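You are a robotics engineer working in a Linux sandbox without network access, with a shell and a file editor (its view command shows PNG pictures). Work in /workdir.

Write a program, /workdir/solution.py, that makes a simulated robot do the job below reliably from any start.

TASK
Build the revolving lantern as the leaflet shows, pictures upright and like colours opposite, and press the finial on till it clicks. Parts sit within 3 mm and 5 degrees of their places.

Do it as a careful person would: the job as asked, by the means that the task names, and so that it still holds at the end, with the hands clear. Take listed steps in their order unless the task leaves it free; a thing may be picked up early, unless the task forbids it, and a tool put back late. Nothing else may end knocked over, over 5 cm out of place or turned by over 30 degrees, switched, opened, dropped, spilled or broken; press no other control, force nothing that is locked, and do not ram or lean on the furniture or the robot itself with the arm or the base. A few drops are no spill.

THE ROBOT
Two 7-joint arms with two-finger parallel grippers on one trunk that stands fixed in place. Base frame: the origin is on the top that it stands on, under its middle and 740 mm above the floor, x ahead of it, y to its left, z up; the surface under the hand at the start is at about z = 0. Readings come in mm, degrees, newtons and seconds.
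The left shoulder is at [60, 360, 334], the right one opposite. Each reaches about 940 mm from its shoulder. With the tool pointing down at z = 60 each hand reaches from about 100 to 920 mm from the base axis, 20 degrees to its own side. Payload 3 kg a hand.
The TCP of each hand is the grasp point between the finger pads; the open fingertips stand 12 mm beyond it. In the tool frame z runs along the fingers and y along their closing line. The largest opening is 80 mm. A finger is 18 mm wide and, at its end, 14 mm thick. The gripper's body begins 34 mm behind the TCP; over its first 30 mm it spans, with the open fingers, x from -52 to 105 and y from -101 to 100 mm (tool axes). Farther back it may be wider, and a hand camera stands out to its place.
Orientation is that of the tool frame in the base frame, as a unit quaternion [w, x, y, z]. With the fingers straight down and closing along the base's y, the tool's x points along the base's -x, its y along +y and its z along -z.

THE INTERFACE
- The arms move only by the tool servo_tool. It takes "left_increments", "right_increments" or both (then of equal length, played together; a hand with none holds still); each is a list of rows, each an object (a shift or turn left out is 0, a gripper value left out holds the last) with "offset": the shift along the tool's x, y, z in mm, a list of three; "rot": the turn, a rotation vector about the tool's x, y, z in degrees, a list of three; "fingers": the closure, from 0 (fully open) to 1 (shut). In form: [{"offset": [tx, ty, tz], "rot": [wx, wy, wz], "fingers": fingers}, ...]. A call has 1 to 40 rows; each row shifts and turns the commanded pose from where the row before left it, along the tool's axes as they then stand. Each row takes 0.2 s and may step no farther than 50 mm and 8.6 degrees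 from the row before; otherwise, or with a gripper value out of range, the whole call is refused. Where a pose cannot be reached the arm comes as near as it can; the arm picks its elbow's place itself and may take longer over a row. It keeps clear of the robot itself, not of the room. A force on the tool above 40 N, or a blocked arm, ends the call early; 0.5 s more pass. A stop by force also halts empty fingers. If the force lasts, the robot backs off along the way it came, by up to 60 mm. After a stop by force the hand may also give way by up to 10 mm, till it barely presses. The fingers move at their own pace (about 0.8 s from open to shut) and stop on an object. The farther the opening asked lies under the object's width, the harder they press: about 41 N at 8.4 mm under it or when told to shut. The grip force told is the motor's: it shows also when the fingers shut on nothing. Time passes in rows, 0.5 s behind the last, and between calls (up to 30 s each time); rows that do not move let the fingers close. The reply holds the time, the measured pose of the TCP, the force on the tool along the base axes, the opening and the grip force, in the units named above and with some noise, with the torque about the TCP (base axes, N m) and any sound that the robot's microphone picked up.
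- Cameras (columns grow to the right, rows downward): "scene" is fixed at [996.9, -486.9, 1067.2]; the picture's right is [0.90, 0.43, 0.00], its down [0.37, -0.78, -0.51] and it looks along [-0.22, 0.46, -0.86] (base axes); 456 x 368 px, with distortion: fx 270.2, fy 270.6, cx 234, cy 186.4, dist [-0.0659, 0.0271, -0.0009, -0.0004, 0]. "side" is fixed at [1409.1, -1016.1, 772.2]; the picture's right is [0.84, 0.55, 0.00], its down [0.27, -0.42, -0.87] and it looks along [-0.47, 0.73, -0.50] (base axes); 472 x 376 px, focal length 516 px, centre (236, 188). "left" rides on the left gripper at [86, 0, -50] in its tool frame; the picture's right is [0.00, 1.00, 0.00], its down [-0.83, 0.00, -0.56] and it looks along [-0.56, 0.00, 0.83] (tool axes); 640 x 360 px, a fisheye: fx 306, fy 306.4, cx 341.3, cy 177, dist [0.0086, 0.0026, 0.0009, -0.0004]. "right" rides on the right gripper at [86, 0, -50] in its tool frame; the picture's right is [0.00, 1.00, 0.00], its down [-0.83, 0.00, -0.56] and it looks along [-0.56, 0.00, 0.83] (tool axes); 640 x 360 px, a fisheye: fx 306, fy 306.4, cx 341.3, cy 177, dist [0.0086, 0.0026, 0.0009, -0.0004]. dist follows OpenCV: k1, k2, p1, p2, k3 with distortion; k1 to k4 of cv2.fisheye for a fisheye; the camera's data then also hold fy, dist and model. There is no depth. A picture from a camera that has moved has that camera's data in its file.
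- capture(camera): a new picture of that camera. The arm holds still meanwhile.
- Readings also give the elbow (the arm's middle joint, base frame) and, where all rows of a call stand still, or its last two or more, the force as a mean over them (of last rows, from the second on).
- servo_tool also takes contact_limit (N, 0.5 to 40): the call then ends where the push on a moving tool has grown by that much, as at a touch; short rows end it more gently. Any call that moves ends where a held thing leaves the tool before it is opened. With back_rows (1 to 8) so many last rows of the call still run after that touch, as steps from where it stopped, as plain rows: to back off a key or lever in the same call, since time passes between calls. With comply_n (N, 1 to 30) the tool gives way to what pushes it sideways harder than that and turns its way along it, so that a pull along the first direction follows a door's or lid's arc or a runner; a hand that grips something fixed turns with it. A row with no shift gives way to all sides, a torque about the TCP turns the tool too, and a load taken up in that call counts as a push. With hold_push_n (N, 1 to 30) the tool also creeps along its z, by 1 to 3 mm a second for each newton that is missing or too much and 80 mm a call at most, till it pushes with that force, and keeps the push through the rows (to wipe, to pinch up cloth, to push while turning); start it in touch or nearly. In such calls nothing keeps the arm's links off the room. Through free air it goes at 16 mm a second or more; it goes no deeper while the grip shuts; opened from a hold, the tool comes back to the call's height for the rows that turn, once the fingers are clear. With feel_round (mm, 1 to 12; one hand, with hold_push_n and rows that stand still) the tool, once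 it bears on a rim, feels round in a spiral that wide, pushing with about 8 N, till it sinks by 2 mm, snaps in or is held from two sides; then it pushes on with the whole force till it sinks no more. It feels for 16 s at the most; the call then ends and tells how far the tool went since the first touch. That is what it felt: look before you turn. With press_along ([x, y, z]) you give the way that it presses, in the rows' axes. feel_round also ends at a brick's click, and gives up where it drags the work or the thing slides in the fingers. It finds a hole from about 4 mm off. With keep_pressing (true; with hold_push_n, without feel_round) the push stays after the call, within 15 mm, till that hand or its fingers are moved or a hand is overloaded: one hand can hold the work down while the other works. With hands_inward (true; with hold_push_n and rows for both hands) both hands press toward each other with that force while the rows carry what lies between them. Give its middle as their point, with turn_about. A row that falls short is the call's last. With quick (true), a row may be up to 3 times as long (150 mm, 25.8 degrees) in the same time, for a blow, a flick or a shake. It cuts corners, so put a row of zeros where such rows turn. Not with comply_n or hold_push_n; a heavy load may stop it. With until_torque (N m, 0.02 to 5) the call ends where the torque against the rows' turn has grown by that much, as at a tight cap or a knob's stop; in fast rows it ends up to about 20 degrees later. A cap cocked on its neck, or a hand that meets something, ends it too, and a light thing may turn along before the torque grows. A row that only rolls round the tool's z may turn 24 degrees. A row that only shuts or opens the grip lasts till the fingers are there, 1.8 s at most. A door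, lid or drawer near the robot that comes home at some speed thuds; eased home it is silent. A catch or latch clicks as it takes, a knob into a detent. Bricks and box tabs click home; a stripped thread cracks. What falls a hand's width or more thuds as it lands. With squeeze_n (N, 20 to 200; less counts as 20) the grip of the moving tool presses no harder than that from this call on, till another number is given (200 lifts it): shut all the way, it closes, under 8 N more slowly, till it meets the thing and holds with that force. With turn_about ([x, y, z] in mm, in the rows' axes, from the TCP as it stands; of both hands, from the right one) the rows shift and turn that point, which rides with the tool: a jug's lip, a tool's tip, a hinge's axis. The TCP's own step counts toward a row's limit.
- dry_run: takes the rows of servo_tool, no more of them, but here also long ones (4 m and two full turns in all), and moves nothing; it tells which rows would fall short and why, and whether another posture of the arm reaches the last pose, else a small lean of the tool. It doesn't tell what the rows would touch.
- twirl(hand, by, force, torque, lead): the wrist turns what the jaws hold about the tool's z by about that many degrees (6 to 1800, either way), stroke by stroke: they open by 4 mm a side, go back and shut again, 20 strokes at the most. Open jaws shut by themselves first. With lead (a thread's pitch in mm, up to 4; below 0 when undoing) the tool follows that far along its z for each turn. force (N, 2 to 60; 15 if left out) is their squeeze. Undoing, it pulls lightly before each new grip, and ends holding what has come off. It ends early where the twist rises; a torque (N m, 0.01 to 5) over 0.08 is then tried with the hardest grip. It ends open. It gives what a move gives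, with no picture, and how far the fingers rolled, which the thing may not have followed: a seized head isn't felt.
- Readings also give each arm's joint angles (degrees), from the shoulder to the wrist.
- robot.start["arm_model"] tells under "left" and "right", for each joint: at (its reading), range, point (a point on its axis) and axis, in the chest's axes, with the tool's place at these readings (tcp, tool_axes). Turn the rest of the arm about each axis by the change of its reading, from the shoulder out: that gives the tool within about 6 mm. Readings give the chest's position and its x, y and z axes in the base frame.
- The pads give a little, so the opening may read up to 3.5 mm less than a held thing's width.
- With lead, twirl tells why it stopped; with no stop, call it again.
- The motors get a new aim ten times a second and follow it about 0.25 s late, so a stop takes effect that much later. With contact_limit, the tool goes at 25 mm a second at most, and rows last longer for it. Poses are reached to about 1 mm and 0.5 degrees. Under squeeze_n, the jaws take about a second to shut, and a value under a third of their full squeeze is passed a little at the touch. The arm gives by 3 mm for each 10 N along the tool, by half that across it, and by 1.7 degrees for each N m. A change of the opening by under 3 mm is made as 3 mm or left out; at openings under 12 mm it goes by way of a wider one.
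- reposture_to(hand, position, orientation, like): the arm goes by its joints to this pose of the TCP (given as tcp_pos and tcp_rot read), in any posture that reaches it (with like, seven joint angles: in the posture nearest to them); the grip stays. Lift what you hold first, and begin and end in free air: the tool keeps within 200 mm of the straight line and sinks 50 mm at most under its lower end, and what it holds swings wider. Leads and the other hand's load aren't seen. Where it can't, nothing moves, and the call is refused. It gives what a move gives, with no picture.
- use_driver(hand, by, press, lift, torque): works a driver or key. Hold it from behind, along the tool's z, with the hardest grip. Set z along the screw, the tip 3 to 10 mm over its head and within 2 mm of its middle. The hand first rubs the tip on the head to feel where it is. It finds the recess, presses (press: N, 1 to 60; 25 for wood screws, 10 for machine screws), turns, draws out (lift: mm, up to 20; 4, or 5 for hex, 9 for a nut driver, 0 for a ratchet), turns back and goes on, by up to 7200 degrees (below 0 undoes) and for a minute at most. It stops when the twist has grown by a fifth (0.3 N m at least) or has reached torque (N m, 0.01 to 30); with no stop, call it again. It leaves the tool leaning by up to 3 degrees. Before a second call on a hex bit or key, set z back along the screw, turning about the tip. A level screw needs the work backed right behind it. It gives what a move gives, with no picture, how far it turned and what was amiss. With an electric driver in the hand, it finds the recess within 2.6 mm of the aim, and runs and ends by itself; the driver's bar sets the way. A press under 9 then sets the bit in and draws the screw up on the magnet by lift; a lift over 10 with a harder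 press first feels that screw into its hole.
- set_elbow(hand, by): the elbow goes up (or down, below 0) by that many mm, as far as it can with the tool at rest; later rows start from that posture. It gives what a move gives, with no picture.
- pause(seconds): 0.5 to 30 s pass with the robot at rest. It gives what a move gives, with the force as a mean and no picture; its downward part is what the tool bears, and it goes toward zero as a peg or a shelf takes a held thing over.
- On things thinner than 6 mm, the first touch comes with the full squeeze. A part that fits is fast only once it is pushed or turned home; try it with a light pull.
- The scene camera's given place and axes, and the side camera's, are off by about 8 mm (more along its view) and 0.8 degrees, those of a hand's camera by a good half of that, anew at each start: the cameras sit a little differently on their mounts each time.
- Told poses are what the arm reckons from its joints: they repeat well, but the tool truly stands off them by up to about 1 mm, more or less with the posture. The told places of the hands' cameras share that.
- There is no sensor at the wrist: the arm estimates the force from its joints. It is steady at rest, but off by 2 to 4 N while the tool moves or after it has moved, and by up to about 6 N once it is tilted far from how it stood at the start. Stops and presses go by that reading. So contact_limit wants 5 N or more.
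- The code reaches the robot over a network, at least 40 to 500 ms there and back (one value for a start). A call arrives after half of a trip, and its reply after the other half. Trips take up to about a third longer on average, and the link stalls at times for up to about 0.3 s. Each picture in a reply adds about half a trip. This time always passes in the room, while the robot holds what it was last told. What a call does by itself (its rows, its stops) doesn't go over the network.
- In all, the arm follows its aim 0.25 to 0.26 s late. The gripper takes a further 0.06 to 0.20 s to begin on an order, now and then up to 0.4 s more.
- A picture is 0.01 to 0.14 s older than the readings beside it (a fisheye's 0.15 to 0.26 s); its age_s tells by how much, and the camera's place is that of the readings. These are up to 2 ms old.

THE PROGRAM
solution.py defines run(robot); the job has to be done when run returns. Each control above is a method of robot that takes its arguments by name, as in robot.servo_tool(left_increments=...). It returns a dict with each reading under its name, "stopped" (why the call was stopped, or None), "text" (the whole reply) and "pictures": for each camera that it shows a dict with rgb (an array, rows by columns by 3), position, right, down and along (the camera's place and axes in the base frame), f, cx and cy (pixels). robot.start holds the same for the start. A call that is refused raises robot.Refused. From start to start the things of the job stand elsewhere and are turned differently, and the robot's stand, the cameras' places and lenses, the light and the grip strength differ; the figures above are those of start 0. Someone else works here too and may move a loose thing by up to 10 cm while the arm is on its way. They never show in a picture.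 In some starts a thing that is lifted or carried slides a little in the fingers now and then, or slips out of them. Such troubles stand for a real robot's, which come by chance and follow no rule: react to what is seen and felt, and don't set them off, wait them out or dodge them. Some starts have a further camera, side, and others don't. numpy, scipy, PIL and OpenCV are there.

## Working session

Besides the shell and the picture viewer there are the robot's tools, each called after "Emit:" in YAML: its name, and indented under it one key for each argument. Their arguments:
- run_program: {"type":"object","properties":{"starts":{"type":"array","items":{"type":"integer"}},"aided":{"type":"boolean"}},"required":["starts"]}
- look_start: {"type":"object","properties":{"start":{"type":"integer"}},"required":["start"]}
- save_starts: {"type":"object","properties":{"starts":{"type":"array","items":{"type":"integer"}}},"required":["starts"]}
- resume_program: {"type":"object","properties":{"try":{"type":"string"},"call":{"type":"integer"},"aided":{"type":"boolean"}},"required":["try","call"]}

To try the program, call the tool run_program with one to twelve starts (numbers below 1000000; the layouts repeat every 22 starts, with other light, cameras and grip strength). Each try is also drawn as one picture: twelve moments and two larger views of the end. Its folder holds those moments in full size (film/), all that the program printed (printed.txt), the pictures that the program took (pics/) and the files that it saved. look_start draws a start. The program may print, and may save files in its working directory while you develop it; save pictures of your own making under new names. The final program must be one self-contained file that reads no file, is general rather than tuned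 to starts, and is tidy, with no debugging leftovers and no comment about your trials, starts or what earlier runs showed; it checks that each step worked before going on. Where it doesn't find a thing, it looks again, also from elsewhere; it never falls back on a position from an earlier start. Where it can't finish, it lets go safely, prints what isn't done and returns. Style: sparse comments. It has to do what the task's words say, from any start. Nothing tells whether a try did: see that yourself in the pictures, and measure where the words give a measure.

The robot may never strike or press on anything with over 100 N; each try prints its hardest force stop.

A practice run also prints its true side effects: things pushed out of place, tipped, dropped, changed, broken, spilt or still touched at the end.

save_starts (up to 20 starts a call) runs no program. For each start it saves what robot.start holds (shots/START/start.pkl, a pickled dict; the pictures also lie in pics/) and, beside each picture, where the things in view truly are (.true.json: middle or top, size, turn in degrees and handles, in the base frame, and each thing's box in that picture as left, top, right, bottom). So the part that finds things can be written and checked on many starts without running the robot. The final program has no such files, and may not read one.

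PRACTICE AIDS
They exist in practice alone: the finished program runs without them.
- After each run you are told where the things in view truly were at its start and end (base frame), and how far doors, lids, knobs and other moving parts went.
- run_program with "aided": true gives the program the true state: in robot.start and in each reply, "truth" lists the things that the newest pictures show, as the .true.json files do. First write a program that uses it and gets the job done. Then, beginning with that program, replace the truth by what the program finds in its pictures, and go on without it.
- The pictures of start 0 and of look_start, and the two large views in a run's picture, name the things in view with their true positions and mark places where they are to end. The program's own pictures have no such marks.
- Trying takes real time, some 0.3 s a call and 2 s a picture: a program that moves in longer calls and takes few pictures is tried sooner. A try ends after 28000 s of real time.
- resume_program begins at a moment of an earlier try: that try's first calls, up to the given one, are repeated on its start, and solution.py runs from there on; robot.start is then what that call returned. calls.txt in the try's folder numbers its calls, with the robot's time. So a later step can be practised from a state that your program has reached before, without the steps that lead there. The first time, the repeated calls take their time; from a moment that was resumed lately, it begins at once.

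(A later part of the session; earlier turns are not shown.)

```bash
cd /workdir; cat src/d_view.py src/e_find.py src/f_fit.py
```

```text
# ---------------------------------------------------------------- pictures

def ramp(x, start, end):
    return np.clip((x - start) / (end - start), 0, 1)


def likeness(paint, rgb):
    """How well colours, given relative to the table's grey, match a paint (0 to 1)."""
    r, g, b = np.moveaxis(np.maximum(rgb, .05), -1, 0)
    warm, blue, bright = np.log(r / g), np.log(b / g), np.maximum(r, g)
    if paint in ('red', 'lacquer'):
        return ramp(warm, .4, .75) * ramp(blue, -.35, -.2) * ramp(bright, .3, .45)
    if paint == 'green':
        return ramp(warm, -.15, -.35)
    if paint in ('wood', 'gold', 'fan'):
        return ramp(blue, -.1, -.22) * ramp(warm, 0, .08) * ramp(warm, .8, .55)
    if paint == 'cream':
        return ramp(bright, 1.15, 1.4) * ramp(blue, -.02, -.06) * ramp(warm, .2, .1)
    if paint == 'ivory':
        return ramp(blue, -.04, -.09) * ramp(warm, .18, .11) * ramp(bright, .5, .7)
    if paint == 'colour':
        return ramp(np.hypot(warm, blue), .2, .3)
    if paint == 'white':
        return ramp(np.minimum(g, b), .85, 1.3)
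    if paint == 'dark':
        return ramp(bright, .95, .65)
    if paint == 'black':
        return ramp(bright, .6, .35)
    if paint == 'print':
        return np.maximum(ramp(warm, .25, .4), ramp(blue, -.5, -.65))
    return ramp(np.hypot(warm, blue), .2, .1) * ramp(bright, .5, .7)


def finger_boxes(gap):
    return [s for y in (-1, 1) for s in (box(9.5, 8, -8, 13, 0, y * (gap / 2 + 7.5)),
                                         box(11, 14, -36, -8, 0, y * (gap / 2 + 15)))]


class View:
    """A picture from a hand's fisheye camera."""

    def __init__(self, picture, hand, tool, gap):
        self.hand, self.tool, self.rgb = hand, tool, picture['rgb']
        self.told = np.eye(4)
        self.told[:3, :3] = Rotation.from_matrix(
            np.array([picture['right'], picture['down'], picture['along']], float).T).as_matrix()
        self.told[:3, 3] = picture['position']
        self.pose = self.told
        self.focal = np.array([picture['f'], picture.get('fy', picture['f'])])
        self.centre = np.array([picture['cx'], picture['cy']])
        self.lens = np.r_[picture['dist'][3::-1], 1]
        self.size = np.array(self.rgb.shape[1::-1])
        self.fingers = placed(tool, finger_boxes(gap))
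        self.image, self.maps = None, {}

    @property
    def eye(self):
        return self.pose[:3, 3]

    def project(self, points):
        X = (points - self.eye) @ self.pose[:3, :3]
        r = np.hypot(X[..., 0], X[..., 1]) + 1e-9
        angle = np.minimum(np.arctan2(r, X[..., 2]), 1.5)
        return X[..., :2] * (angle * np.polyval(self.lens, angle**2) / r)[..., None] * self.focal + self.centre

    def local_rays(self, pixels):
        x = (pixels - self.centre) / self.focal
        angle = radius = np.linalg.norm(x, axis=-1) + 1e-9
        for _ in range(4):
            angle = radius / np.polyval(self.lens, angle**2)
        return np.concatenate([x * (np.sin(angle) / radius)[..., None], np.cos(angle)[..., None]], -1)

    def rays(self, pixels):
        return self.local_rays(pixels) @ self.pose[:3, :3].T

    def shows(self, pixels, margin=3):
        inside = ((pixels > margin) & (pixels < self.size - 1 - margin)).all(-1)
        return inside & (np.linalg.norm((pixels - self.centre) / self.focal, axis=-1) < 1.04)

    def sees(self, points, solids=(), slack=3.):
        distance = np.linalg.norm(points - self.eye, axis=1)
        first = cast(self.fingers + list(solids), self.eye, unit(points - self.eye)).min(0)
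        return self.shows(self.project(points)) & (first > distance - slack)

    def read(self, image, pixels):
        pixels = pixels.astype(np.float32)
        return cv2.remap(image, pixels[..., 0], pixels[..., 1], cv2.INTER_LINEAR, borderMode=cv2.BORDER_REPLICATE)

    def colours(self, points):
        return self.read(self.image, self.project(points)[None])[0]

    def balance(self, grey):
        """Scales the colours by the table's grey, or by the one given if too little of the table shows."""
        table = grid(np.arange(660, 930, 10), np.arange(-550, 450, 10), [0])
        pixels = self.project(table)
        seen = self.read(self.rgb, pixels[None])[0][self.sees(table)].astype(float)
        seen = seen[np.ptp(seen, axis=1) < .2 * seen.max(1)]
        if len(seen) > 150:
            grey = np.median(seen, 0)
        self.image = cv2.GaussianBlur((self.rgb / grey).astype(np.float32), (0, 0), .6)
        return grey

    def map(self, paint):
        if paint not in self.maps:
            self.maps[paint] = likeness(paint, self.image).astype(np.float32)
        return self.maps[paint]


def grid(*axes):
    return np.array(list(itertools.product(*axes)), float)


# ---------------------------------------------------------------- finding parts

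def spots(paint, weight, z, points):
    return [(paint, z, x, y, weight / len(points)) for x, y in points]


def circle(r, n=12, x=0.):
    a = np.arange(n) * 2 * np.pi / n
    return np.c_[x + r * np.cos(a), r * np.sin(a)]


def outline(hx, hy, n=5):
    t = np.linspace(-.85, .85, n)
    return np.vstack([grid(t * hx, (-hy, hy)), grid((-hx, hx), t * hy)])


# Turns to try, and the colours expected (weight over 0) or not (under 0) around a part on the table.
PROBES = {
    'base': (range(0, 90, 5), spots('red', .5, 18, outline(63, 63)) + spots('red', .5, 18, outline(30, 30, 3))
             + spots('red', -.7, 18, outline(82, 82))),
    'frame': (range(0, 90, 5), spots('red', .5, 24, outline(62, 62)) + spots('red', .5, 24, outline(43, 43))
              + spots('red', -.6, 24, outline(82, 82)) + spots('red', -.6, 24, outline(15, 15, 2))),
    'roof': (range(0, 90, 5), spots('green', .7, 12, outline(57, 57)) + spots('red', .3, 54, circle(7, 6))
             + spots('green', -.7, 12, outline(71, 71))),
    'light': ([0], spots('cream', 1, 18, np.vstack([circle(9), circle(16)])) + spots('cream', -1, 18, circle(27))),
    'drum': ([0], spots('fan', .7, 54, circle(24, 17)) + spots('red', .5, 72, circle(3, 4))
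             + spots('fan', -.5, 54, circle(41, 17))),
    'finial': (range(0, 360, 15), spots('wood', .5, 10, circle(7, 8)) + spots('wood', .5, 6, circle(3.5, 6, 13))
               + spots('wood', -.8, 10, circle(28, 16, 4)) + spots('wood', -.4, 10, circle(15, 8)[2:7])
               + spots('red', -1, 10, circle(16, 8, 4)) + spots('green', -1, 10, circle(16, 8, 4))),
    'post stand': (range(0, 360, 3), spots('wood', .7, 18, outline(94, 24, 7))
                   + spots('wood', .3, 120, grid(POST_SLOTS, [0])) + spots('wood', -.7, 18, outline(110, 40, 7))),
    'panel stand': (range(0, 180, 4), spots('print', .4, 110, grid((-40, -20, 0, 20, 40), PANEL_SLOTS))
                    + spots('print', .6, 54, grid((-40, -20, 0, 20, 40), PANEL_SLOTS))
                    + spots('print', -.7, 110, outline(60, 68)) + spots('red', -.5, 18, outline(30, 36))),
    'leaflet': (np.arange(-21, 21.1, 1.5), [p for inset, weight in ((6, .5), (-6, -.5)) for p in
                spots('white', weight, 2, grid([96 - inset], np.linspace(-200, 200, 21)))
                + spots('white', weight, 2, grid(range(-10, 91, 10), (inset - 210, 210 - inset)))]),
}


class Maps:
    """Several views laid over each other on level planes."""
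    CELL, MARGIN = 2, 130

    def __init__(self, views, solids, x_range=(440, 960), y_range=(-720, 1000)):
        self.views, self.solids, self.layers, self.planes = views, solids, {}, {}
        self.xs, self.ys = (np.arange(*r, self.CELL, dtype=np.float32) for r in (x_range, y_range))
        self.depths = []
        for v in views:
            pixels = np.stack(np.meshgrid(*(np.arange(0, n + 4, 4.) for n in v.size)), -1)
            depth = cast(v.fingers + solids, v.eye, v.rays(pixels.reshape(-1, 2))).min(0).reshape(pixels.shape[:2])
            self.depths.append(np.where(v.shows(pixels), np.minimum(depth, 650), 0).astype(np.float32))

    def layer(self, paint, z):
        if z not in self.planes:
            points = np.stack(np.meshgrid(self.xs, self.ys, [z]), -1)[:, :, 0]
            self.planes[z] = []
            for v, depth in zip(self.views, self.depths):
                pixels, distance = v.project(points).astype(np.float32), np.linalg.norm(points - v.eye, axis=-1)
                weight = (v.read(depth, pixels / 4) > distance - 5) * np.minimum(300 / distance, 1)
                self.planes[z].append((pixels, weight.astype(np.float32)))
        if (paint, z) not in self.layers:
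            total = sum(v.read(v.map(paint), p) * w for v, (p, w) in zip(self.views, self.planes[z]))
            mean = total / (sum(w for _, w in self.planes[z]) + .1)
            self.layers[paint, z] = np.pad(cv2.GaussianBlur(mean, (0, 0), .8), self.MARGIN)
        return self.layers[paint, z]

    def clutter(self):
        """Low blocks wherever something coloured shows beside the known things."""
        layer = self.layer('colour', 10)[self.MARGIN:-self.MARGIN, self.MARGIN:-self.MARGIN]
        rows, columns = np.nonzero(cv2.erode(layer, np.ones((3, 3))) > .6)
        points = np.c_[self.xs[columns], self.ys[rows], np.full((len(rows), 2), [10, 0])]
        cells = np.unique(np.rint(points[clearances(self.solids, points) > 9, :2] / 16), axis=0) * 16
        return [box(10, 10, 0, 10, x, y) for x, y in cells]

    def find(self, kind, count=1, apart=40):
        """The best places for a part, as (score, pose on the table)."""
        yaws, probes = PROBES[kind]
        best = np.full((len(self.ys), len(self.xs)), -9, np.float32)
        turn = np.zeros_like(best)
        for yaw in yaws:
            score, R = np.zeros_like(best), pose(yaw=yaw)[:2, :2]
            for paint, z, x, y, weight in probes:
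                i, j = np.rint(R @ [x, y] / self.CELL).astype(int) + self.MARGIN
                score = cv2.scaleAdd(self.layer(paint, z)[j:j + len(self.ys), i:i + len(self.xs)], weight, score)
            turn[score > best] = yaw
            best = np.maximum(best, score)
        found = []
        for _ in range(count):
            j, i = np.unravel_index(best.argmax(), best.shape)
            found.append((float(best[j, i]), pose(self.xs[i], self.ys[j], 0, turn[j, i])))
            best[np.hypot(self.xs - self.xs[i], self.ys[:, None] - self.ys[j]) < apart] = -9
        return found


# ---------------------------------------------------------------- fitting outlines

def edges(solid, eye, step):
    """Points and directions along the lines that can form a solid's outline from the eye."""
    half, e, lines = solid.half, apply(inv(solid.pose), eye), []

    def line(middle, axis):
        n = int(np.sqrt(24 * half[axis] / step))
        t = (np.arange(n)[:, None] + .5) / max(n, 1) * 2 - 1
        lines.append((middle + t * half * np.eye(3)[axis], np.tile(np.eye(3)[axis], (n, 1))))

    def ring(middle, u, v, r):
        n = int(np.clip(12 * np.sqrt(r / step), 12, 90))
        c, s = circle(1, n).T[:, :, None]
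        lines.append((middle + r * (c * u + s * v), c * v - s * u))

    if solid.paint == 'line':
        line(np.zeros(3), half.argmax())
    elif solid.form == 'box':
        for axis, a, b in itertools.product(range(3), (-1, 1), (-1, 1)):
            corner = np.insert([a, b], axis, 0) * half
            if (corner * (e - corner) > 0).sum() in (1, 1 + (solid.paint == 'lacquer')):
                line(corner, axis)
    elif solid.form == 'rod':
        for z in (-half[2], half[2]):
            ring(z * UP, *np.eye(3)[:2], half[0])
        spread = np.arccos(min(1, half[0] / np.hypot(*e[:2])))
        for a in np.arctan2(e[1], e[0]) + np.array([-spread, spread]):
            line(half * [np.cos(a), np.sin(a), 0], 2)
    else:
        u, k = unit(np.cross(e, [.3, .5, .8])), half[0]**2 / (e @ e)
        ring(k * e, u, np.cross(unit(e), u), half[0] * np.sqrt(1 - k))
    points, directions = (np.vstack(x) for x in zip(*lines or [(np.zeros((0, 3)),) * 2]))
    return apply(solid.pose, points), directions @ solid.pose[:3, :3].T


def paints_hit(solids, eye, rays):
    """Distances to the solids, and the paint that each ray meets; lacquer shows none at a grazing angle."""
    hits = cast(solids, eye, rays)
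    first = np.where(np.isfinite(hits.min(0)), hits.argmin(0), -1)
    seen = np.array([s.paint or '' for s in solids] + [''])[first]
    for i in set(first[seen == 'lacquer']):
        s, at = solids[i], np.flatnonzero(first == i)
        face = (np.abs(apply(inv(s.pose), eye + rays[at] * hits[i, at, None])) - s.half).argmax(1)
        seen[at[(np.abs(dot(rays[at], s.pose[:3, :3].T[face])) < .36) & (s.form == 'box')]] = ''
    return hits, seen


def visible_outline(view, own, others):
    """Where a part's paints should end in a view: points, pixels, outward normals and paints."""
    step = max(1., np.linalg.norm(own[0].pose[:3, 3] - view.eye) / 100)
    pieces = [edges(s, view.eye, step) + (s.paint,) for s in own if s.paint not in (None, 'vague')]
    points, directions = (np.vstack([p[i] for p in pieces]) for i in (0, 1))
    paints = np.concatenate([[p[2]] * len(p[0]) for p in pieces])
    pixels = view.project(points)
    normals = unit(view.project(points + .1 * directions) - pixels) @ [[0, 1], [-1, 0]]
    keep = view.shows(pixels, 6)
    points, pixels, normals, paints = points[keep], pixels[keep], normals[keep], paints[keep]
    distance, sides = np.linalg.norm(points - view.eye, axis=1), []
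    for side in (-1, 1):
        rays = view.rays(pixels + side * 1.2 * normals)
        hits, seen = paints_hit(own + view.fingers + others, view.eye, rays)
        sides.append((seen, hits.min(0) - distance, hits[len(own):].min(0) - distance))
    seen, depths, other_depths = np.array([s[0] for s in sides]), *np.array([s[1:] for s in sides]).swapaxes(0, 1)
    in_a, in_b = seen == paints
    inner, outer = np.where(in_a, depths, depths[::-1])
    keep = (in_a != in_b) & (np.abs(inner) < 12) & (outer > -6) & (seen != 'vague').all(0)
    keep |= (paints == 'line') & (np.abs(depths) < 3).all(0) & (np.abs(np.minimum(depths, 9).sum(0)) < 1)
    keep &= other_depths.min(0) > -4
    return points[keep], pixels[keep], (normals * np.where(in_a, 1, -1)[:, None])[keep], paints[keep]


def trace(view, pixels, normals, paints, reach):
    """How far outward from the pixels each paint ends, or a dark line runs, in the picture, and how surely."""
    steps = np.arange(-reach - 2, reach + 2.1, .5)
    lines = pixels[:, None] + steps[:, None] * normals[:, None]
    sideways = normals[:, None] @ [[0, 1], [-1, 0]]
    colours = np.mean([view.read(view.image, lines + k * sideways) for k in (-1, 0, 1)], 0)
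    steep = np.linalg.norm(colours[:, 2:] - colours[:, :-2], axis=2)[:, 2:-2]
    green = colours[paints == 'line', :, 1]
    steep[paints == 'line'] = np.maximum(np.minimum(green[:, :-6], green[:, 6:]) - green[:, 3:-3], 0)
    before, peak, after = steep[:, :-2], steep[:, 1:-1], steep[:, 2:]
    gate = np.ones_like(peak)
    for paint in set(paints) - {'line'}:
        like = likeness(paint, colours[paints == paint])
        gate[paints == paint] = like[:, :-8] * (1 - (0 if paint == 'paper' else .9) * like[:, 8:])
    sure = gate * ramp(peak, .01, .08) * ((peak >= before) & (peak > after))
    best = (sure * np.sqrt(peak) * np.exp(-.7 * (steps[4:-4] / reach)**2)).argmax(1)
    at = np.arange(len(pixels)), best
    between = (before[at] - after[at]) / np.minimum(before[at] - 2 * peak[at] + after[at], -1e-6) / 4
    return steps[4:-4][best] + np.clip(between, -.25, .25), sure[at]


def leverage(T, points, gradients):
    """Change of the residuals with a small twist of the frame T."""
    g = gradients @ T[:3, :3]
    return np.hstack([g, np.radians(np.cross(apply(inv(T), points), g))])


def outline_terms(view, own, others, reach):
    points, pixels, normals, paints = visible_outline(view, own, others)
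    if not len(points):
        return points, points, *np.zeros((3, 0))
    gradients = np.stack([dot(view.project(points + .1 * e) - pixels, normals) * 10 for e in np.eye(3)], 1)
    # From close by, the shapes are less exact than the pixels.
    grain = np.maximum(1, .4 * np.linalg.norm(gradients, axis=1))
    offsets, sure = trace(view, pixels, normals, paints, round(reach * np.median(grain)))
    return points, gradients / grain[:, None], offsets / grain, sure, paints != 'line'


def robust_solve(J, offsets, sure, prior, stiffness, reach):
    """The step that explains the offsets best; outliers count less and less."""
    x = np.zeros(J.shape[1])
    for scale in np.geomspace(reach, max(.5, reach / 5), 8):
        w = sure / (1 + ((offsets - J @ x) / scale)**2)**2
        x = np.linalg.solve(J.T * w @ J + np.diag(stiffness), J.T * w @ offsets - stiffness * prior)
    return x


def fit(views, shape, T, spread, others, pivot=None, reaches=(8, 4, 2)):
    """The pose of a part that matches its outline in the views, and the share of it that is found there.

    spread tells how far the part may be off T, as shifts and turns in the frame pivot."""
    pivot = T if pivot is None else pivot
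    # Beside the pose, each view has a width by which the paints spill over their edges.
    total, stiffness = np.zeros(6 + len(views)), 1 / np.r_[np.maximum(spread, 1e-3), [.4] * len(views)]**2
    for reach in reaches:
        frame = pivot @ twist(total[:6])
        terms = [outline_terms(v, placed(frame @ inv(pivot) @ T, shape), others, reach) for v in views]
        points, gradients, offsets, sure, spills = (np.concatenate(x) for x in zip(*terms))
        if len(points) < 6:
            return T, 0.
        counts = [len(t[0]) for t in terms]
        weights = np.minimum(1, 80 / np.repeat(counts, counts))
        J = np.c_[leverage(frame, points, gradients), np.repeat(np.eye(len(views)), counts, 0) * spills[:, None]]
        offsets = offsets - J[:, 6:] @ total[6:]
        step = robust_solve(J, offsets, sure * weights, total, stiffness, reach)
        total += step
    share = np.average(np.minimum(1, 2 * sure) * (np.abs(offsets - J @ step) < 1), weights=weights)
    return pivot @ twist(total[:6]) @ inv(pivot) @ T, float(share)
```

```bash
cd /workdir; cat src/f_mounts.py src/g_scene.py src/h_plan.py src/i_body.py
```

```text
# ---------------------------------------------------------------- the cameras' mounts

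# Points and directions of the lines where the dark pads meet the white fingers, with the hand wide open.
PAD_EDGES = np.array([[(9, -49, 3.5), (9, 49, 3.5), (0, -49, -4.8), (0, 49, -4.8)], [UP, UP, (1, 0, 0), (1, 0, 0)]])


def ray_miss(p1, r1, p2, r2):
    """How far two rays pass each other (about in pixels), and how far along each they do."""
    n = np.cross(r1, r2)
    square, apart = dot(n, n) + 1e-12, p2 - p1
    d1, d2 = dot(np.cross(apart, r2), n) / square, dot(np.cross(apart, r1), n) / square
    return 300 * dot(apart, n) / np.sqrt(square) / np.hypot(d1, d2), d1, d2


def shared_features(views):
    """For each feature that two views show: their indices, and its ray in each camera's frame."""
    sift, features = cv2.SIFT_create(contrastThreshold=.015, enable_precise_upscale=True), []
    for v in views:
        points, marks = sift.detectAndCompute(cv2.cvtColor(v.rgb, cv2.COLOR_RGB2GRAY), None)
        small = np.array([p.size < 8 for p in points])
        features.append((v.local_rays(np.array([p.pt for p in points])[small]),
                         np.sqrt(marks / marks.sum(1, keepdims=True))[small]))
    told, pairs = np.array([v.told for v in views]), []
    for i, j in itertools.combinations(range(len(views)), 2):
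        (a, marks_a), (b, marks_b) = features[i], features[j]
        unlike = np.sqrt(np.maximum(0, 2 - 2 * marks_a @ marks_b.T))
        m, n = np.nonzero(unlike < .6)
        miss, d1, d2 = ray_miss(told[i, :3, 3], a[m] @ told[i, :3, :3].T, told[j, :3, 3], b[n] @ told[j, :3, :3].T)
        off = (np.abs(miss) > 8) | (np.minimum(d1, d2) < 120)
        unlike[m[off], n[off]] = 2
        best, (first, second) = unlike.argmin(1), np.partition(unlike, 1, 1)[:, :2].T
        sure = (first < .45) & (first < .75 * second) & (unlike.argmin(0)[best] == np.arange(len(a)))
        pairs += [(i, j, *a[k], *b[best[k]]) for k in np.flatnonzero(sure)]
    pairs = np.array(pairs)
    return (*pairs[:, :2].T.astype(int), pairs[:, 2:5], pairs[:, 5:8])


def pad_rays(views):
    """Rays to the pads' edges, in the frame of one hand's camera."""
    view, (middles, directions) = views[0], PAD_EDGES
    points = middles[:, None] + np.linspace(-5, 5, 7)[:, None] * directions[:, None]
    brightness = np.log(np.median([v.image.mean(2) for v in views], 0) + .05)

    def pixels(p):
        return view.project(apply(view.tool, p))

    shifts = grid(*[np.arange(-10, 10.1, .7)] * 3)[:, None]
    inside, outside = (view.read(brightness, pixels(points.reshape(-1, 3) * [1, k, 1] + shifts)) for k in (.985, 1.015))
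    points = points + shifts[np.minimum(outside - inside, .7).sum(1).argmax()]
    normals = unit(pixels(points + .1 * directions[:, None]) - pixels(points)) @ [[0, 1], [-1, 0]]
    normals *= np.sign(dot(normals, pixels(points * [1, 1.01, 1]) - pixels(points)))[..., None]
    offsets = [np.median([trace(v, p, n, np.full(7, 'dark'), 3)[0] for v in views]) for p, n in zip(pixels(points), normals)]
    return view.local_rays(pixels(points[:, 3]) + normals[:, 3] * np.c_[offsets])


def calibrate(views):
    """How each camera really sits on its hand, from the features that the views share and from its own fingers."""
    i, j, rays_i, rays_j = shared_features(views)
    told, hands = np.array([v.told for v in views]), [HANDS.index(v.hand) for v in views]
    own = [[v for v in views if v.hand == hand] for hand in HANDS]
    pads = [pad_rays(vs) for vs in own]
    spread = np.array([[5, 5, 5, .5, .5, .5]] * 2 + [[.4, .4, .4, .04, .04, .04]] * len(views))

    def misses(x):
        d = x.reshape(-1, 6) * spread
        cameras = [inv(vs[0].tool) @ vs[0].told @ twist(mount) for vs, mount in zip(own, d)]
        at_pads = [ray_miss(T[:3, 3], rays @ T[:3, :3].T, *PAD_EDGES)[0] for T, rays in zip(cameras, pads)]
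        d = d[hands] + d[2:]
        eyes = told[:, :3, 3] + (told[:, :3, :3] @ d[:, :3, None])[..., 0]
        R = told[:, :3, :3] @ Rotation.from_rotvec(d[:, 3:], degrees=True).as_matrix()
        a, b = np.einsum('nab,nb->na', R[i], rays_i), np.einsum('nab,nb->na', R[j], rays_j)
        return np.r_[np.ravel(at_pads), ray_miss(eyes[i], a, eyes[j], b)[0]]

    x, weights = np.zeros(spread.size), np.r_[np.full(8, 100.), np.full(len(i), 6.)]
    for reach in (20, 5, 2.5):
        now = misses(x)
        J = np.array([misses(x + .01 * e) - now for e in np.eye(len(x))]).T / .01
        x += robust_solve(J, -now, weights, x, np.ones(len(x)), reach)
    return {hand: twist(d) for hand, d in zip(HANDS, x.reshape(-1, 6) * spread)}


# ---------------------------------------------------------------- the scene

FINIAL_REST = pose(z=10.5, pitch=109) @ pose(z=-9.5)
ON_TABLE = np.array([6, 6, 0, 0, 0, 6.])
# How far a part that rests somewhere may be off its assumed pose (shifts, then turns).
PLAY = {'frame': [6, 6, 3, 5, 5, 6], 'light': [6, 6, 0, 0, 0, 0], 'drum': [6, 6, 0, 0, 0, 0],
        'finial': [6, 6, 0, 0, 0, 20], 'post': [.3, .3, 0, 1, 1, 1], 'spindle': [.3, .3, 0, 1, 1, 0],
        'panel': [1.5, .8, 0, 2, 0, .7], 'leaflet': [10, 20, 0, 0, 0, 2]}
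LOOSE = ('base', 'frame', 'roof', 'post stand', 'panel stand', 'drum', 'light', 'finial')
SEATS = {'post stand': {'spindle': pose(-80, 0, 6), **{f'post#{i}': pose(x, 0, 7) for i, x in enumerate(POST_SLOTS)}},
         'panel stand': {f'panel#{i}': pose(0, y, 8) for i, y in enumerate(PANEL_SLOTS)}}
TABLE = box(1500, 1500, -50, 0)
FOUND = .25


class Scene:
    """The poses of all known things by name, and what each stands in or is built on."""

    def __init__(self):
        self.poses, self.carriers = {}, {}

    def copy(self):
        scene = Scene()
        scene.poses, scene.carriers = dict(self.poses), dict(self.carriers)
        return scene

    def riders(self, name):
        return [rider for rider, carrier in self.carriers.items() if carrier == name]

    def solids(self, but=()):
        return [s for name, T in self.poses.items() if name not in but for s in solids_of(name, T)]

    def move(self, name, T):
        if name not in self.poses:
            for rider, seat in SEATS.get(name, {}).items():
                self.poses[rider], self.carriers[rider] = seat, name
        change = T @ inv(self.poses.get(name, np.eye(4)))
        self.poses.update({rider: change @ self.poses[rider] for rider in self.riders(name)})
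        self.poses[name] = T

    def measure(self, name, views, start=None, reaches=(8, 4, 2)):
        kind, T = kind_of(name), self.poses[name] if start is None else start
        pivot = T @ inv(FINIAL_REST) if kind == 'finial' else T
        views = [v for v in views if np.linalg.norm(v.project(T[:3, 3]) - v.centre) < 400]
        if not views:
            return T, 0.
        return fit(views, LOOKS[kind], T, PLAY.get(kind, ON_TABLE), self.solids([name]), pivot, reaches)

    def find_leaflets(self, views):
        found = [self.measure('leaflet', views, T @ pose(yaw=facing), (12, 6, 3))
                 for _, T in Maps(views, [], (440, 720)).find('leaflet', 8) for facing in (0, 180)]
        kept = []
        for T, share in sorted(found, key=lambda f: -f[1]):
            if share > .42 and all(abs(T[1, 3] - other[1, 3]) > 420 for other in kept):
                kept.append(T)
        self.poses.update({f'leaflet#{i}': T for i, T in enumerate(kept)})
        return len(kept)

    def find(self, kind, views, maps):
        """Puts a loose part where it fits best, apart from the other things; tells how well it does."""
        best, others = (0., None), self.solids([kind] + self.riders(kind))
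        for score, T in maps.find(kind, 6 if kind == 'finial' else 2):
            if score < .4 or clearances(others, np.r_[T[:2, 3], 9, 9][None])[0] < -3:
                continue
            starts = {'frame': [T @ pose(z=12), T], 'finial': [T @ FINIAL_REST, T @ pose(8, yaw=180) @ FINIAL_REST]}
            for start in starts.get(kind, [T]):
                trial = self.copy()
                trial.move(kind, start)
                found, share = trial.measure(kind, views)
                best = max(best, (share * score, found), key=lambda b: b[0])
        if best[0] > FOUND:
            self.move(kind, best[1])
        return best[0]

    def yellowness(self, panel, views):
        points, solids = apply(self.poses[panel], grid(range(-36, 37, 6), (-2, 2), range(30, 101, 5))), self.solids()
        rgb = np.vstack([v.colours(points)[v.sees(points, solids, 1)] for v in views])
        return np.median(np.log((rgb[:, 1] + .02) / (rgb[:, 2] + .02)))


# ---------------------------------------------------------------- planning

SWIVELS = np.arange(-60, 61, 15.)
FINGER_BALLS = 12


def cover(solids, radius=8.):
    """Balls that fill the given solids."""
    balls = []
    for s in solids:
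        r = min(radius, max(s.half.min(), 4))
        inner = np.maximum(s.half - r, 0)
        points = grid(*(np.linspace(-h, h, int(np.ceil(h / 9)) + 1) for h in inner))
        if s.form != 'box':
            points[:, :2] *= np.minimum(1, inner[0] / (np.hypot(*points[:, :2].T) + 1e-9))[:, None]
        balls.append(np.c_[apply(s.pose, points), np.full(len(points), r)])
    return np.vstack(balls)


def rate(arm, poses, ways, gap, solids, now):
    """How well the arm goes straight from each tool pose along each of the ways, and the joints at the first way's end.

    The score is 0 where the arm falls short or touches a solid."""
    scores, starts = np.zeros(len(poses)), np.zeros((len(poses), 7))
    ways = np.array([np.broadcast_to(way, (len(poses), 3)) for way in ways])
    steps = (np.linalg.norm(ways, axis=2).max(1) // 25).astype(int) + 1
    level_jaws = np.abs(poses[:, 2, 1]) < .2
    index, room = np.flatnonzero(level_jaws & arm.may_reach(poses)), np.full(len(poses), 30.)
    for way, t in [(ways[0], 0)] + [(way, (i + 1) / n) for way, n in zip(ways, steps) for i in range(n)]:
        gaps = clearances(solids, placed_balls(moved(poses[index], t * way[index]), arm.hand_balls(gap)), 15)
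        body = np.where(gaps[:, :FINGER_BALLS].min(1) > .5, gaps[:, FINGER_BALLS:].min(1), 0)
        room[index] = np.minimum(room[index], 2 * body)
        index = index[room[index] > 0]
    if not len(index):
        return scores, starts
    index, swivel = np.repeat(index, len(SWIVELS)), np.tile(SWIVELS, len(index))
    room, joints = room[index], arm.solve(poses[index], swivel)[None]
    for leg in range(len(ways) + 1):
        if leg:
            goals = moved(poses[index], ways[leg - 1, index])
            joints = np.concatenate([joints, arm.follow(joints[0], goals, steps[leg - 1])[None]])
        keep = ~np.isnan(joints[leg, :, 0])
        if keep.any():
            room[keep] = np.minimum(room[keep], clearances(solids, arm.balls(joints[leg, keep]), 30).min(1))
        keep &= room > 0
        if not keep.any():
            return scores, starts
        index, swivel, room, joints = index[keep], swivel[keep], room[keep], joints[:, keep]
    bend = -np.degrees(joints[:, :, 3].max(0))
    ease = np.exp(-np.abs(swivel) / 250 - np.abs(joints[1] - now).max(1) / 25) * (.4 + .6 * ramp(bend, 35, 60))
    score = (1 - np.exp(-(room / 8)**1.6)) * ease
    order = np.argsort(score)
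    scores[index[order]], starts[index[order]] = score[order], joints[1, order]
    return scores, starts


def route(arm, start, goal, tool_balls, solids, margin):
    """Joint poses that lead from start to goal in straight legs, clear of the solids; None if none do."""
    def room(q):
        return clearances(solids, arm.balls(q, tool_balls), 40).min(1)

    ends = np.array([start, goal])
    end_tcp, end_room = arm.frames(ends)[:, 7, :3, 3], room(ends)

    def clear(a, b):
        q = np.linspace(a, b, int(np.abs(a - b).max() / .04) + 3)
        tcp = arm.frames(q)[:, 7, :3, 3]
        strays = np.linalg.norm(tcp - np.linspace(tcp[0], tcp[-1], len(q)), axis=1).max()
        if strays > 170 or tcp[:, 2].min() < min(tcp[0, 2], tcp[-1, 2]) - 35:
            return False
        # The margin is less near the two ends, where things may be close.
        near = np.linalg.norm(tcp[:, None] - end_tcp, axis=2) / 8 + end_room - 2
        return bool((room(q) > np.minimum(margin, near.min(1))).all())

    if clear(start, goal):
        return [goal]
    random = np.random.default_rng(0)
    share = random.choice([0, .25, .5, .75, 1], (240, 1), p=[.27, .14, .18, .14, .27])
    vias, rise = start + share * (goal - start), np.linspace(20, 330, 240)[:, None]
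    aside = random.normal([-.25, 0, 0], [.25, .25, 0], (240, 3)) * random.choice([0, 1, 1], (240, 1))
    vias = arm.follow(vias, moved(arm.frames(vias)[:, 7], rise * (UP + aside)), 4)
    share, vias = share[~np.isnan(vias[:, 0]), 0], vias[~np.isnan(vias[:, 0])]
    share, vias = share[room(vias) > margin], vias[room(vias) > margin]
    firsts, lasts = [], []
    for t, via in zip(share, vias):
        first, last = t < 1 and clear(start, via), t > 0 and clear(via, goal)
        if first and last:
            return [via, goal]
        for a, b in [(via, b) for b in lasts[-4:] if first] + [(a, via) for a in firsts[-4:] if last]:
            if clear(a, b):
                return [a, b, goal]
        firsts += [via] * bool(first)
        lasts += [via] * bool(last)
    return None


# ---------------------------------------------------------------- moving and looking

Load = namedtuple('Load', 'name in_hand start carrier origin')
CAMERA = pose(86, 0, -50, pitch=-34)
# Tool poses (point, heading, tilt, spin) from which the right hand looks the table over; the left mirrors them.
SURVEY = (((700, -200, 390), 0, 0, -100), ((600, -330, 400), 0, -15, 180), ((720, -480, 380), 0, 0, 90),
          ((720, -160, 380), 10, 5, 100), ((790, -110, 340), 15, 25, 15), ((790, -430, 340), 0, 25, 0))
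PARKING = ((520, -470, 440), 0, 0, 90)


class Body:
    """The robot with what it knows of its surroundings."""

    def __init__(self, robot):
        self.robot, self.state = robot, robot.start
        self.arms = {hand: Arm(hand, self.state['chest position']) for hand in HANDS}
        self.scene, self.clutter = Scene(), []
        self.loads, self.aims = dict.fromkeys(HANDS), {}
        self.mounts = {hand: np.eye(4) for hand in HANDS}
        self.greys = {hand: np.full(3, 128.) for hand in HANDS}

    def call(self, control, **arguments):
        try:
            self.state = getattr(self.robot, control)(**arguments)
        except self.robot.Refused as refusal:
            raise Refusal(f'a move was refused: {refusal}')
        return self.state['stopped']

    def tool(self, hand):
        T = moved(np.eye(4), self.state[hand + '_tcp_pos'])
        T[:3, :3] = Rotation.from_quat(np.roll(self.state[hand + '_tcp_rot'], -1)).as_matrix()
        return T

    def joints(self, hand):
        return self.arms[hand].from_readings(self.state[hand + '_joint angles'])

    def gap(self, hand):
        return self.state[hand + '_finger_gap']

    def force(self, hand):
        return np.array(self.state[hand + '_ft_force'], float)

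    def held(self, hand):
        return self.tool(hand) @ self.loads[hand].in_hand

    def obstacles(self, but=(), scene=None):
        return (scene or self.scene).solids(but) + self.clutter + [TABLE, box(200, 900, 0, 130, 245)]

    def bulk(self, hand, q, margin=0.):
        """Solids that cover an arm and its hand."""
        balls = self.arms[hand].balls(q, [(0, -55, -50, 75), (0, 55, -50, 75), (50, 0, -60, 75)]).reshape(-1, 4)
        return [ball(r + margin, 0)._replace(pose=pose(x, y, z)) for x, y, z, r in balls]

    def glide(self, hand, T, speed=150., gap=None, **options):
        """Moves the tool straight to T or, with a contact limit, till it touches."""
        change = inv(self.tool(hand)) @ T
        shift, turn = change[:3, 3], rotvec(change[:3, :3])
        n = int(max(np.linalg.norm(shift) / (.2 * speed), np.linalg.norm(turn) / 6)) + 1
        rows = [{'offset': (shift @ twist(np.r_[0, 0, 0, turn * i / n])[:3, :3] / n).tolist(),
                 'rot': (turn / n).tolist()} for i in range(n)]
        if gap is not None:
            rows[0]['fingers'] = 1 - gap / 80
        for i in range(0, n, 40):
            stopped = self.call('servo_tool', **{hand + '_increments': rows[i:i + 40]}, **options)
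            if stopped and 'contact_limit' not in options:
                raise Failed(f'the {hand} arm was stopped: {stopped}')
            if stopped:
                return

    def nudge(self, hand, shift, speed=150., **options):
        self.glide(hand, moved(self.tool(hand), shift), speed, **options)

    def fingers(self, hand, gap, **options):
        self.call('servo_tool', **{hand + '_increments': [{'fingers': 1 - gap / 80}]}, **options)

    def travel(self, hand, goal):
        """Takes the arm to the joint pose by a clear way."""
        arm, load = self.arms[hand], self.loads[hand]
        balls = arm.hand_balls(self.gap(hand))
        if load:
            balls = np.vstack([balls, cover(solids_of(kind_of(load.name), load.in_hand))])
        solids, self.aims[hand] = self.obstacles() + self.bulk(OTHER[hand], self.joints(OTHER[hand])), goal
        for margin in (25, 12, 4):
            legs = route(arm, self.joints(hand), goal, balls, solids, margin)
            if legs:
                break
        else:
            raise NoWay(f'the {hand} arm finds no clear way')
        for q in legs:
            self.swing(hand, q)

    def swing(self, hand, q, halvings=3):
        """Goes straight to a joint pose; a way that is refused as a whole is taken in halves."""
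        T = self.arms[hand].frames(q)[0, 7]
        try:
            stopped = self.call('reposture_to', hand=hand, position=T[:3, 3].tolist(), like=self.arms[hand].to_readings(q),
                                orientation=np.roll(Rotation.from_matrix(T[:3, :3]).as_quat(), 1).tolist())
        except Refusal:
            log('NOTE refused', halvings)  #DEV
            if not halvings:
                raise
            self.swing(hand, (self.joints(hand) + q) / 2, halvings - 1)
            return self.swing(hand, q, halvings - 1)
        if stopped:
            raise Failed(f'the {hand} arm was stopped on its way: {stopped}')

    def posture(self, hand, point, heading, tilt, spin):
        s = self.arms[hand].side
        T = tool_pose(np.multiply(point, [1, s, 1]), heading * s, tilt, spin * s)
        return self.arms[hand].solve(T[None], np.zeros(1))[0]

    def park(self, hand):
        q = self.posture(hand, *PARKING)
        if np.abs(q - self.joints(hand)).max() > .1:
            self.travel(hand, q)

    def look(self, hand, past_load=True, settle=True):
        if settle:
            self.call('pause', seconds=.5)
        view = View(self.robot.capture(camera=hand)['pictures'][hand], hand, self.tool(hand), self.gap(hand))
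        view.pose = view.told @ self.mounts[hand]
        self.greys[hand] = view.balance(self.greys[hand])
        if past_load and self.loads[hand]:
            view.fingers += solids_of(self.loads[hand].name, self.held(hand))
        return view

    def survey(self):
        views = []
        for hand in HANDS:
            self.park(OTHER[hand])
            for viewpoint in SURVEY:
                self.travel(hand, self.posture(hand, *viewpoint))
                views.append(self.look(hand))
        return views

    def get_bearings(self):
        """Rises clear of the table, looks it over, sets the cameras' mounts right and finds all parts."""
        for hand in HANDS:
            self.nudge(hand, UP * max(0, 420 - self.tool(hand)[2, 3]), 220, gap=80)
        self.scene.poses['unknown'] = pose()
        self.park('right')
        views = self.survey()
        del self.scene.poses['unknown']
        self.mounts = calibrate(views)
        for v in views:
            v.pose = v.told @ self.mounts[v.hand]
        self.scene.find_leaflets(views)
        for kind in LOOSE:
            if kind in ('base', 'finial'):
                maps = Maps(views, self.scene.solids(), y_range=(-680, 640))
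            if self.scene.find(kind, views, maps) <= FOUND:
                raise Failed(f'the {kind} is nowhere to be seen')
        self.clutter = Maps(views, self.scene.solids(), (500, 920), (-560, 560)).clutter()
        return views
```

```bash
cd /workdir; cat src/j_build.py
```

```text
# ---------------------------------------------------------------- how each part is handled

def grips(tips, tilts, along=(0,), aside=(0,)):
    """Grips from above that bring the fingertips down to the given height."""
    return np.array([tool_pose((x, y, tips + 12 * np.cos(np.radians(t)) + 9 * abs(np.sin(np.radians(t)))), 0, t)
                     for t, x, y in grid(tilts, along, aside)])


def turns(count):
    return np.array([pose(yaw=a) for a in np.arange(count) * 360 / count])


def lying_grip(yaw, tilt):
    """A grip on the lying finial from any side."""
    middle = pose(6.6 * abs(np.sin(np.radians(yaw))), yaw=yaw)
    back = (1.5 + 9 * abs(np.sin(np.radians(tilt))) - 9.5) / np.cos(np.radians(tilt)) + 12
    return inv(FINIAL_REST) @ middle @ tool_pose((0, 0, 9.5), 0, tilt) @ pose(z=-back)


# turns: how often a grip repeats around the part; width: between the pads; opening: on the way to it;
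# entry: length of the way into its seat; support: what it is built on; seats: its places there.
Handling = namedtuple('Handling', 'grips turns width opening entry support seats')
ROUND = 24
HANDLING = {
    'light': Handling(grips(6.5, range(-50, 51, 10)), ROUND, 40, 56, 4, 'base', [pose(z=18)]),
    'spindle': Handling(grips(60, range(-50, 51, 10)), ROUND, 6, 26, 12, 'light', [pose(z=6)]),
    'drum': Handling(grips(57, range(-40, 41, 10)), ROUND, 14, 34, 54, 'light', [pose(z=33)]),
    'post': Handling(grips(98, range(-50, 51, 5)), 4, 16, 30, 11, 'base', [pose(x, y, 7) for x, y in CORNERS]),
    'panel': Handling(grips(88, range(-30, 31, 5), (-25, 0, 25)), 2, 4, 15, 121, 'base', turns(4) @ pose(0, 53, 18)),
    'frame': Handling(grips(1.5, range(-30, 31, 10), aside=(-53.15, 53.15)), 4, 33.5, 52, 11, 'base', [pose(z=128)]),
    'roof': Handling(grips(37, range(-50, 51, 10)), 4, 26, 46, 8, 'frame', [pose(z=4)]),
    'finial': Handling(np.array([tool_pose((0, 0, 9.5), 0, s * t) @ pose(z=-7.5) for t in range(65, 86, 5)
                                 for s in (-1, 1)]), ROUND, 21, 42, 8, 'roof', [pose(z=53)]),
}
LYING_SIDES = grid([yaw for yaw in range(0, 360, 15) if yaw % 180 not in (45, 60, 120, 135)], range(-40, 41, 10))
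LYING_GRIPS = np.array([lying_grip(*side) for side in LYING_SIDES])
HOVER = 60.
# Where to try next if a part stands on the rim of its seat.
PECKS = np.vstack([[(0, 0), (0, 0)], circle(1.3, 4)[[0, 2, 1, 3]], circle(2.3, 8)[[1, 5, 3, 7, 0, 4, 2, 6]]])

# Tool poses whose camera looks at the origin from all sides, and the boxes by which a hand hides things.
LOOKOUTS = np.array([pose(yaw=side) @ tool_pose(apply(pose(pitch=rise), (-far, 0, 0)), pan, 90 - rise, 180) @ inv(CAMERA)
                     for side, rise, far, pan in grid(range(0, 360, 15), (20, 30, 40, 50), (270, 340, 420), (-30, 0, 30))])
PALM = [box(30, 101, -115, -34), box(35, 22, -95, -42, 75)]

Grasp = namedtuple('Grasp', 'hand name grip start')


def level(T):
    return pose(*T[:3, 3], yaw_of(T))


def facing(seat, T, count):
    """The seat turned about its axis as near to T as the part's symmetry allows."""
    yaw = yaw_of(inv(seat) @ T)
    return seat @ pose(yaw=yaw if count == ROUND else np.round(yaw * count / 360) * 360 / count)


def refit(views, shape, T, others, pivot, tight, wide, rises=(0,)):
    """A pose near T or, if that fits clearly better, one farther off, higher or lower; and its share."""
    near = fit(views, shape, T, tight, others, pivot, (5, 3, 2))
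    reaches = (14, 7, 4, 2) if len(rises) == 1 else (7, 4, 2)
    far = max((fit(views, shape, moved(T, rise * UP), wide, others, pivot, reaches) for rise in rises), key=lambda f: f[1])
    return far if far[1] > near[1] + .11 else near


# ---------------------------------------------------------------- picking and placing

class Hands(Body):
    def call(self, control, **arguments):
        stopped = super().call(control, **arguments)
        for hand, load in self.loads.items():
            if load and self.gap(hand) < .55 * HANDLING[kind_of(load.name)].width:
                self.scene.poses[load.name], self.loads[hand] = self.held(hand), None
                raise Missing(load.name, 'slipped out of the fingers')
        return stopped

    def locate(self, hand, name):
        """Measures a part from close by, with the stand that it is in."""
        view, before = self.look(hand), self.scene.poses[name]
        whole = self.scene.carriers.get(name, name)
        starts = [self.scene.poses[whole] @ pose(yaw=turn) for turn in (0, -6, 6)[:1 + 2 * (whole != name)]]
        T, share = max((self.scene.measure(whole, [view], start) for start in starts), key=lambda f: f[1])
        if share < .35:
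            raise Missing(whole)
        self.scene.move(whole, T)
        if whole != name:
            start = T @ SEATS[whole][name] if whole in SEATS else self.scene.poses[name]
            leans = (-2, 0, 2) if kind_of(name) == 'panel' else (0,)
            fits = [self.scene.measure(name, [view], start @ pose(roll=lean), (7, 4, 2)) for lean in leans]
            self.scene.move(name, max(fits + [(start, .25)], key=lambda f: f[1])[0])
        if np.linalg.norm((self.scene.poses[name] - before)[:3, 3]) > 9:
            raise Failed(f'the {kind_of(name)} has been shifted')

    def grasp(self, grasp):
        hand, name, grip, start = grasp
        h = HANDLING[kind_of(name)]
        self.park(OTHER[hand])
        self.fingers(hand, h.opening)
        self.travel(hand, start)
        self.locate(hand, name)
        goal = self.scene.poses[name] @ grip
        self.glide(hand, moved(goal, 28 * UP), 60)
        self.glide(hand, goal, 25, contact_limit=8)
        if np.linalg.norm((self.tool(hand) - goal)[:3, 3]) > 2.5:
            raise Missing(name, 'could not be reached')
        self.fingers(hand, 0)
        if not .55 * h.width < self.gap(hand) < h.width + (12 if name == 'finial' else 3):
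            raise Missing(name, 'was missed')

    def pick(self, grasp):
        hand, name = grasp.hand, grasp.name
        self.grasp(grasp)
        T, carrier = self.scene.poses.pop(name), self.scene.carriers.pop(name, None)
        in_hand = inv(self.tool(hand)) @ T
        in_hand[1, 3] = inv(grasp.grip)[1, 3]
        origin = level(inv(self.scene.poses[carrier]) @ T) if carrier else T
        self.loads[hand] = Load(name, in_hand, grasp.start, carrier, origin)
        self.nudge(hand, 25 * UP, 30)
        among_posts = np.linalg.norm((T - self.scene.poses['base'])[:2, 3]) < 80
        self.nudge(hand, max(HOVER - 25, HANDLING[kind_of(name)].entry * among_posts) * UP, 80)

    def release(self, hand, T, carrier=None):
        """Lets go of the part, which then is at T, and rises."""
        name, self.loads[hand] = self.loads[hand].name, None
        self.scene.poses[name] = T
        if carrier:
            self.scene.carriers[name] = carrier
        self.fingers(hand, HANDLING[kind_of(name)].opening)
        self.nudge(hand, 45 * UP, 60)

    def set_down(self, hand, T):
        """Lowers the part from over T till it rests on the table."""
        goal = T @ inv(self.loads[hand].in_hand)
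        self.glide(hand, moved(goal, 12 * UP), 50)
        self.glide(hand, moved(goal, -5 * UP), 12, contact_limit=5)
        self.release(hand, T)

    def post_witness(self, hand, seat):
        """Brings the other hand's camera to where it shows the held part and its seat from the side, if it can."""
        other, tool, kind = OTHER[hand], self.tool(hand), kind_of(self.loads[hand].name)
        now = self.joints(hand)[None]
        seated = self.arms[hand].follow(now, moved(tool, (seat - self.held(hand))[:3, 3])[None], 6)
        busy = self.bulk(hand, np.vstack([now, seated[~np.isnan(seated[:, 0])]]), 25)
        middle = tool[:3, 3] * [1, 1, .5]
        tools = moved(LOOKOUTS, middle)
        tools = tools[(tools[:, 0, 3] > 450) & ((tools[:, 1, 3] - middle[1]) * self.arms[other].side < 0)]
        scores, starts = rate(self.arms[other], tools, [0 * UP], self.gap(other), self.obstacles() + busy, self.joints(other))
        screens = self.scene.solids() + placed(tool, PALM + finger_boxes(self.gap(hand)))
        targets = [cover(solids_of(kind, self.held(hand)))[:, :3], apply(pose(*seat[:2, 3], 20), np.c_[circle(70), [0] * 12])]
        for k in np.flatnonzero(scores):
            eye = (tools[k] @ CAMERA)[:3, 3]
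            shown = [np.mean(cast(screens, eye, unit(p - eye)).min(0) > np.linalg.norm(p - eye, axis=1)) for p in targets]
            scores[k] *= np.prod(shown) * (.2 + abs(unit(middle - eye) @ tool[:3, 1])) * 300 / np.linalg.norm(middle - eye)
        for k in np.argsort(-scores)[:min(3, (scores > .05).sum())]:
            log('NOTE witness', round(scores[k], 2), (tools[k] @ CAMERA)[:3, 3] - middle)  #DEV
            try:
                self.travel(other, starts[k])
                return [other]
            except NoWay:
                continue
        return []

    def watch(self, hands, support, but=(), first=False):
        """Pictures from the hands that agree on where the lantern or a stand is; this is measured anew."""
        scene, views = self.scene, [self.look(hand, past_load=False, settle=hand == hands[0]) for hand in hands]
        whole = scene.carriers.get(support, support)
        firm = [whole] + [n for n in scene.riders(whole) if kind_of(n) in ('post', 'frame') and n not in but]
        firm = ['roof'] if support == 'roof' else firm
        scene.move(whole, moved(scene.poses[whole], -first * scene.poses[whole][2, 3] * UP))
        start, wide = scene.poses[firm[0]], [6, 6, 1, .2, .2, 6]
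        shape = [s for n in firm for s in solids_of(n, inv(start) @ scene.poses[n])]
        others, load = scene.solids(firm), self.loads[hands[0]]
        others += solids_of(load.name, self.held(hands[0])) if load else []
        found, share = refit(views[:1], shape, start, others, start, wide if first else [.5, .5, .4, .1, .1, .3], wide)
        if first and share < .3:
            raise Missing(whole)
        scene.move(whole, level(found) @ inv(start) @ scene.poses[whole])
        for view in views[1:]:
            view.fingers += views[0].fingers + placed(views[0].tool, PALM)
            seen, share = fit([view], shape, found, [1.5, 1.5, 1.5, .15, .15, .15], others, reaches=(5, 3, 2))
            if share > .3:
                view.pose = found @ inv(seen) @ view.pose
        return views

    def sight(self, hands, support, first=False):
        """Measures what the held part goes on and, in the same pictures, the part, which may have slid in the fingers."""
        hand, scene, load = hands[0], self.scene, self.loads[hands[0]]
        views = self.watch(hands, support, first=first)
        T, _ = refit(views, LOOKS[kind_of(load.name)], self.held(hand), scene.solids(), self.tool(hand),
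                     [.7, .4, .7, .15, .7, .15], [2.5, .4, 2.5, .15, 4, .15], range(-16, 13, 4))
        if np.abs(T - self.held(hand))[:3, 3].max() > 3: log('NOTE slid', (T - self.held(hand))[:3, 3].round(1))  #DEV
        self.loads[hand] = load._replace(in_hand=inv(self.tool(hand)) @ T)
        if first and support in ('light', 'frame'):
            scene.poses[support] = fit(views, SHAPES[support], scene.poses[support], [.7, .7, .3, 0, 0, .5],
                                       scene.solids([support]) + solids_of(load.name, T), reaches=(4, 2))[0]

    def insert(self, hand, support, seat):
        """Brings the held part from over its seat down into it, lets go and checks it."""
        name, whole = self.loads[hand].name, self.scene.carriers.get(support, support)
        h, hands = HANDLING[kind_of(name)], [hand] + self.post_witness(hand, self.scene.poses[support] @ seat)

        def goal(rise, aside=(0, 0)):
            T = facing(level(self.scene.poses[support]) @ seat, self.held(hand), h.turns)
            return moved(T @ inv(self.loads[hand].in_hand), [*aside, rise])

        def short():
            return (self.tool(hand) - goal(0))[2, 3]

        def entered():
            return short() < .85 * h.entry - 1

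        self.sight(hands, support, first=True)
        self.glide(hand, goal(h.entry + 9), 40)
        self.sight(hands, support)
        pushes = 0
        for aside in PECKS:
            aside = aside * (not entered())
            self.glide(hand, goal(min(short(), h.entry) + 3, aside), 15)
            self.glide(hand, goal(-5, aside), 15, contact_limit=6)
            self.sight(hands, support)
            log('   SHORT', name, short(), (self.tool(hand) - goal(0))[:2, 3])  #DEV
            if entered() and (1.5 < short() < 12 or name == 'finial'):
                self.nudge(hand, -(short() + 8) * UP, 10, contact_limit=30 if name == 'finial' else 12)
                self.sight(hands, support)
                pushes += 1
                log('   PUSHED', name, short(), (self.tool(hand) - goal(0))[:2, 3])  #DEV
            if short() < 2.4:
                self.release(hand, goal(0) @ self.loads[hand].in_hand, whole)
                return self.check(hands, name, support)
            if pushes > 3:
                break
        raise Failed(f'the {kind_of(name)} does not go into its place')

    def put_back(self, hand):
        load = self.loads[hand]
        self.travel(hand, load.start)
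        if load.carrier:
            self.insert(hand, load.carrier, load.origin)
        else:
            self.set_down(hand, load.origin)

    def check(self, hands, name, support):
        """Looks whether a part that was let go sits in its place; if it does not, it counts as loose again."""
        views = self.watch(hands, support, [name])
        seat = self.scene.poses[name]
        T, share = refit(views, LOOKS[kind_of(name)], seat, self.scene.solids([name]), seat,
                         [1, 1, .5, .5, .5, 1], [4, 4, 1.5, 3, 3, 4], (1, 5, 9, 13))
        off = inv(seat) @ T
        log('   CHECK', round(share, 2), off[:3, 3], lean_of(off))  #DEV
        if share < .25:
            raise Missing(name, 'does not show in its place')
        if max(np.hypot(*off[:2, 3]), off[2, 3]) > 3 or lean_of(off) > 5:
            self.scene.poses[name] = T
            del self.scene.carriers[name]
            raise Failed(f'the {kind_of(name)} does not sit right')

    def seek(self, name, hand):
        """Finds a thing anew: looks from where the hand is, then from the best points of the survey."""
        kind, scene, last = kind_of(name), self.scene, self.scene.poses[name][:3, 3]
        lost = [name] + scene.riders(name)

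        def remoteness(lookout):
            eye = apply(inv(self.arms[lookout[0]].frames(lookout[1])[0, 7] @ CAMERA), last)
            return np.linalg.norm(eye)**3 / eye[2]**2

        views = [self.look(hand)]
        for hand, q in sorted([(h, self.posture(h, *v)) for h in HANDS for v in SURVEY], key=remoteness)[:6]:
            self.park(OTHER[hand])
            self.travel(hand, q)
            views.append(self.look(hand))
            if len(views) < 3:
                continue
            for carrier, seat in self.vacancies(name):
                T, share = scene.measure(name, views, seat, (5, 2))
                if share > .45:
                    scene.poses[name], scene.carriers[name] = T, carrier
                    return
            if kind in PROBES:
                span = 50 * len(views)
                maps = Maps(views, scene.solids(lost), (max(last[0] - span, 440), min(last[0] + span, 960)),
                            (last[1] - span, last[1] + span))
                if scene.find(kind, views, maps) > FOUND:
                    scene.carriers.pop(name, None)
                    return
        raise Failed(f'the {kind} is nowhere to be seen')

    def vacancies(self, name):
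        """The free places for a part in the lantern and in the stands, as (carrier, pose)."""
        kind, scene, places = kind_of(name), self.scene, []
        if kind in HANDLING and scene.carriers.get(HANDLING[kind].support, HANDLING[kind].support) == 'base':
            places += [('base', level(scene.poses[HANDLING[kind].support]) @ seat) for seat in HANDLING[kind].seats]
        places += [(stand, scene.poses[stand] @ seats[name]) for stand, seats in SEATS.items() if name in seats]
        taken = [T for other, T in scene.poses.items() if kind_of(other) == kind and other != name]
        return [(c, T) for c, T in places if all(np.linalg.norm((T - other)[:3, 3]) > 20 for other in taken)]
```

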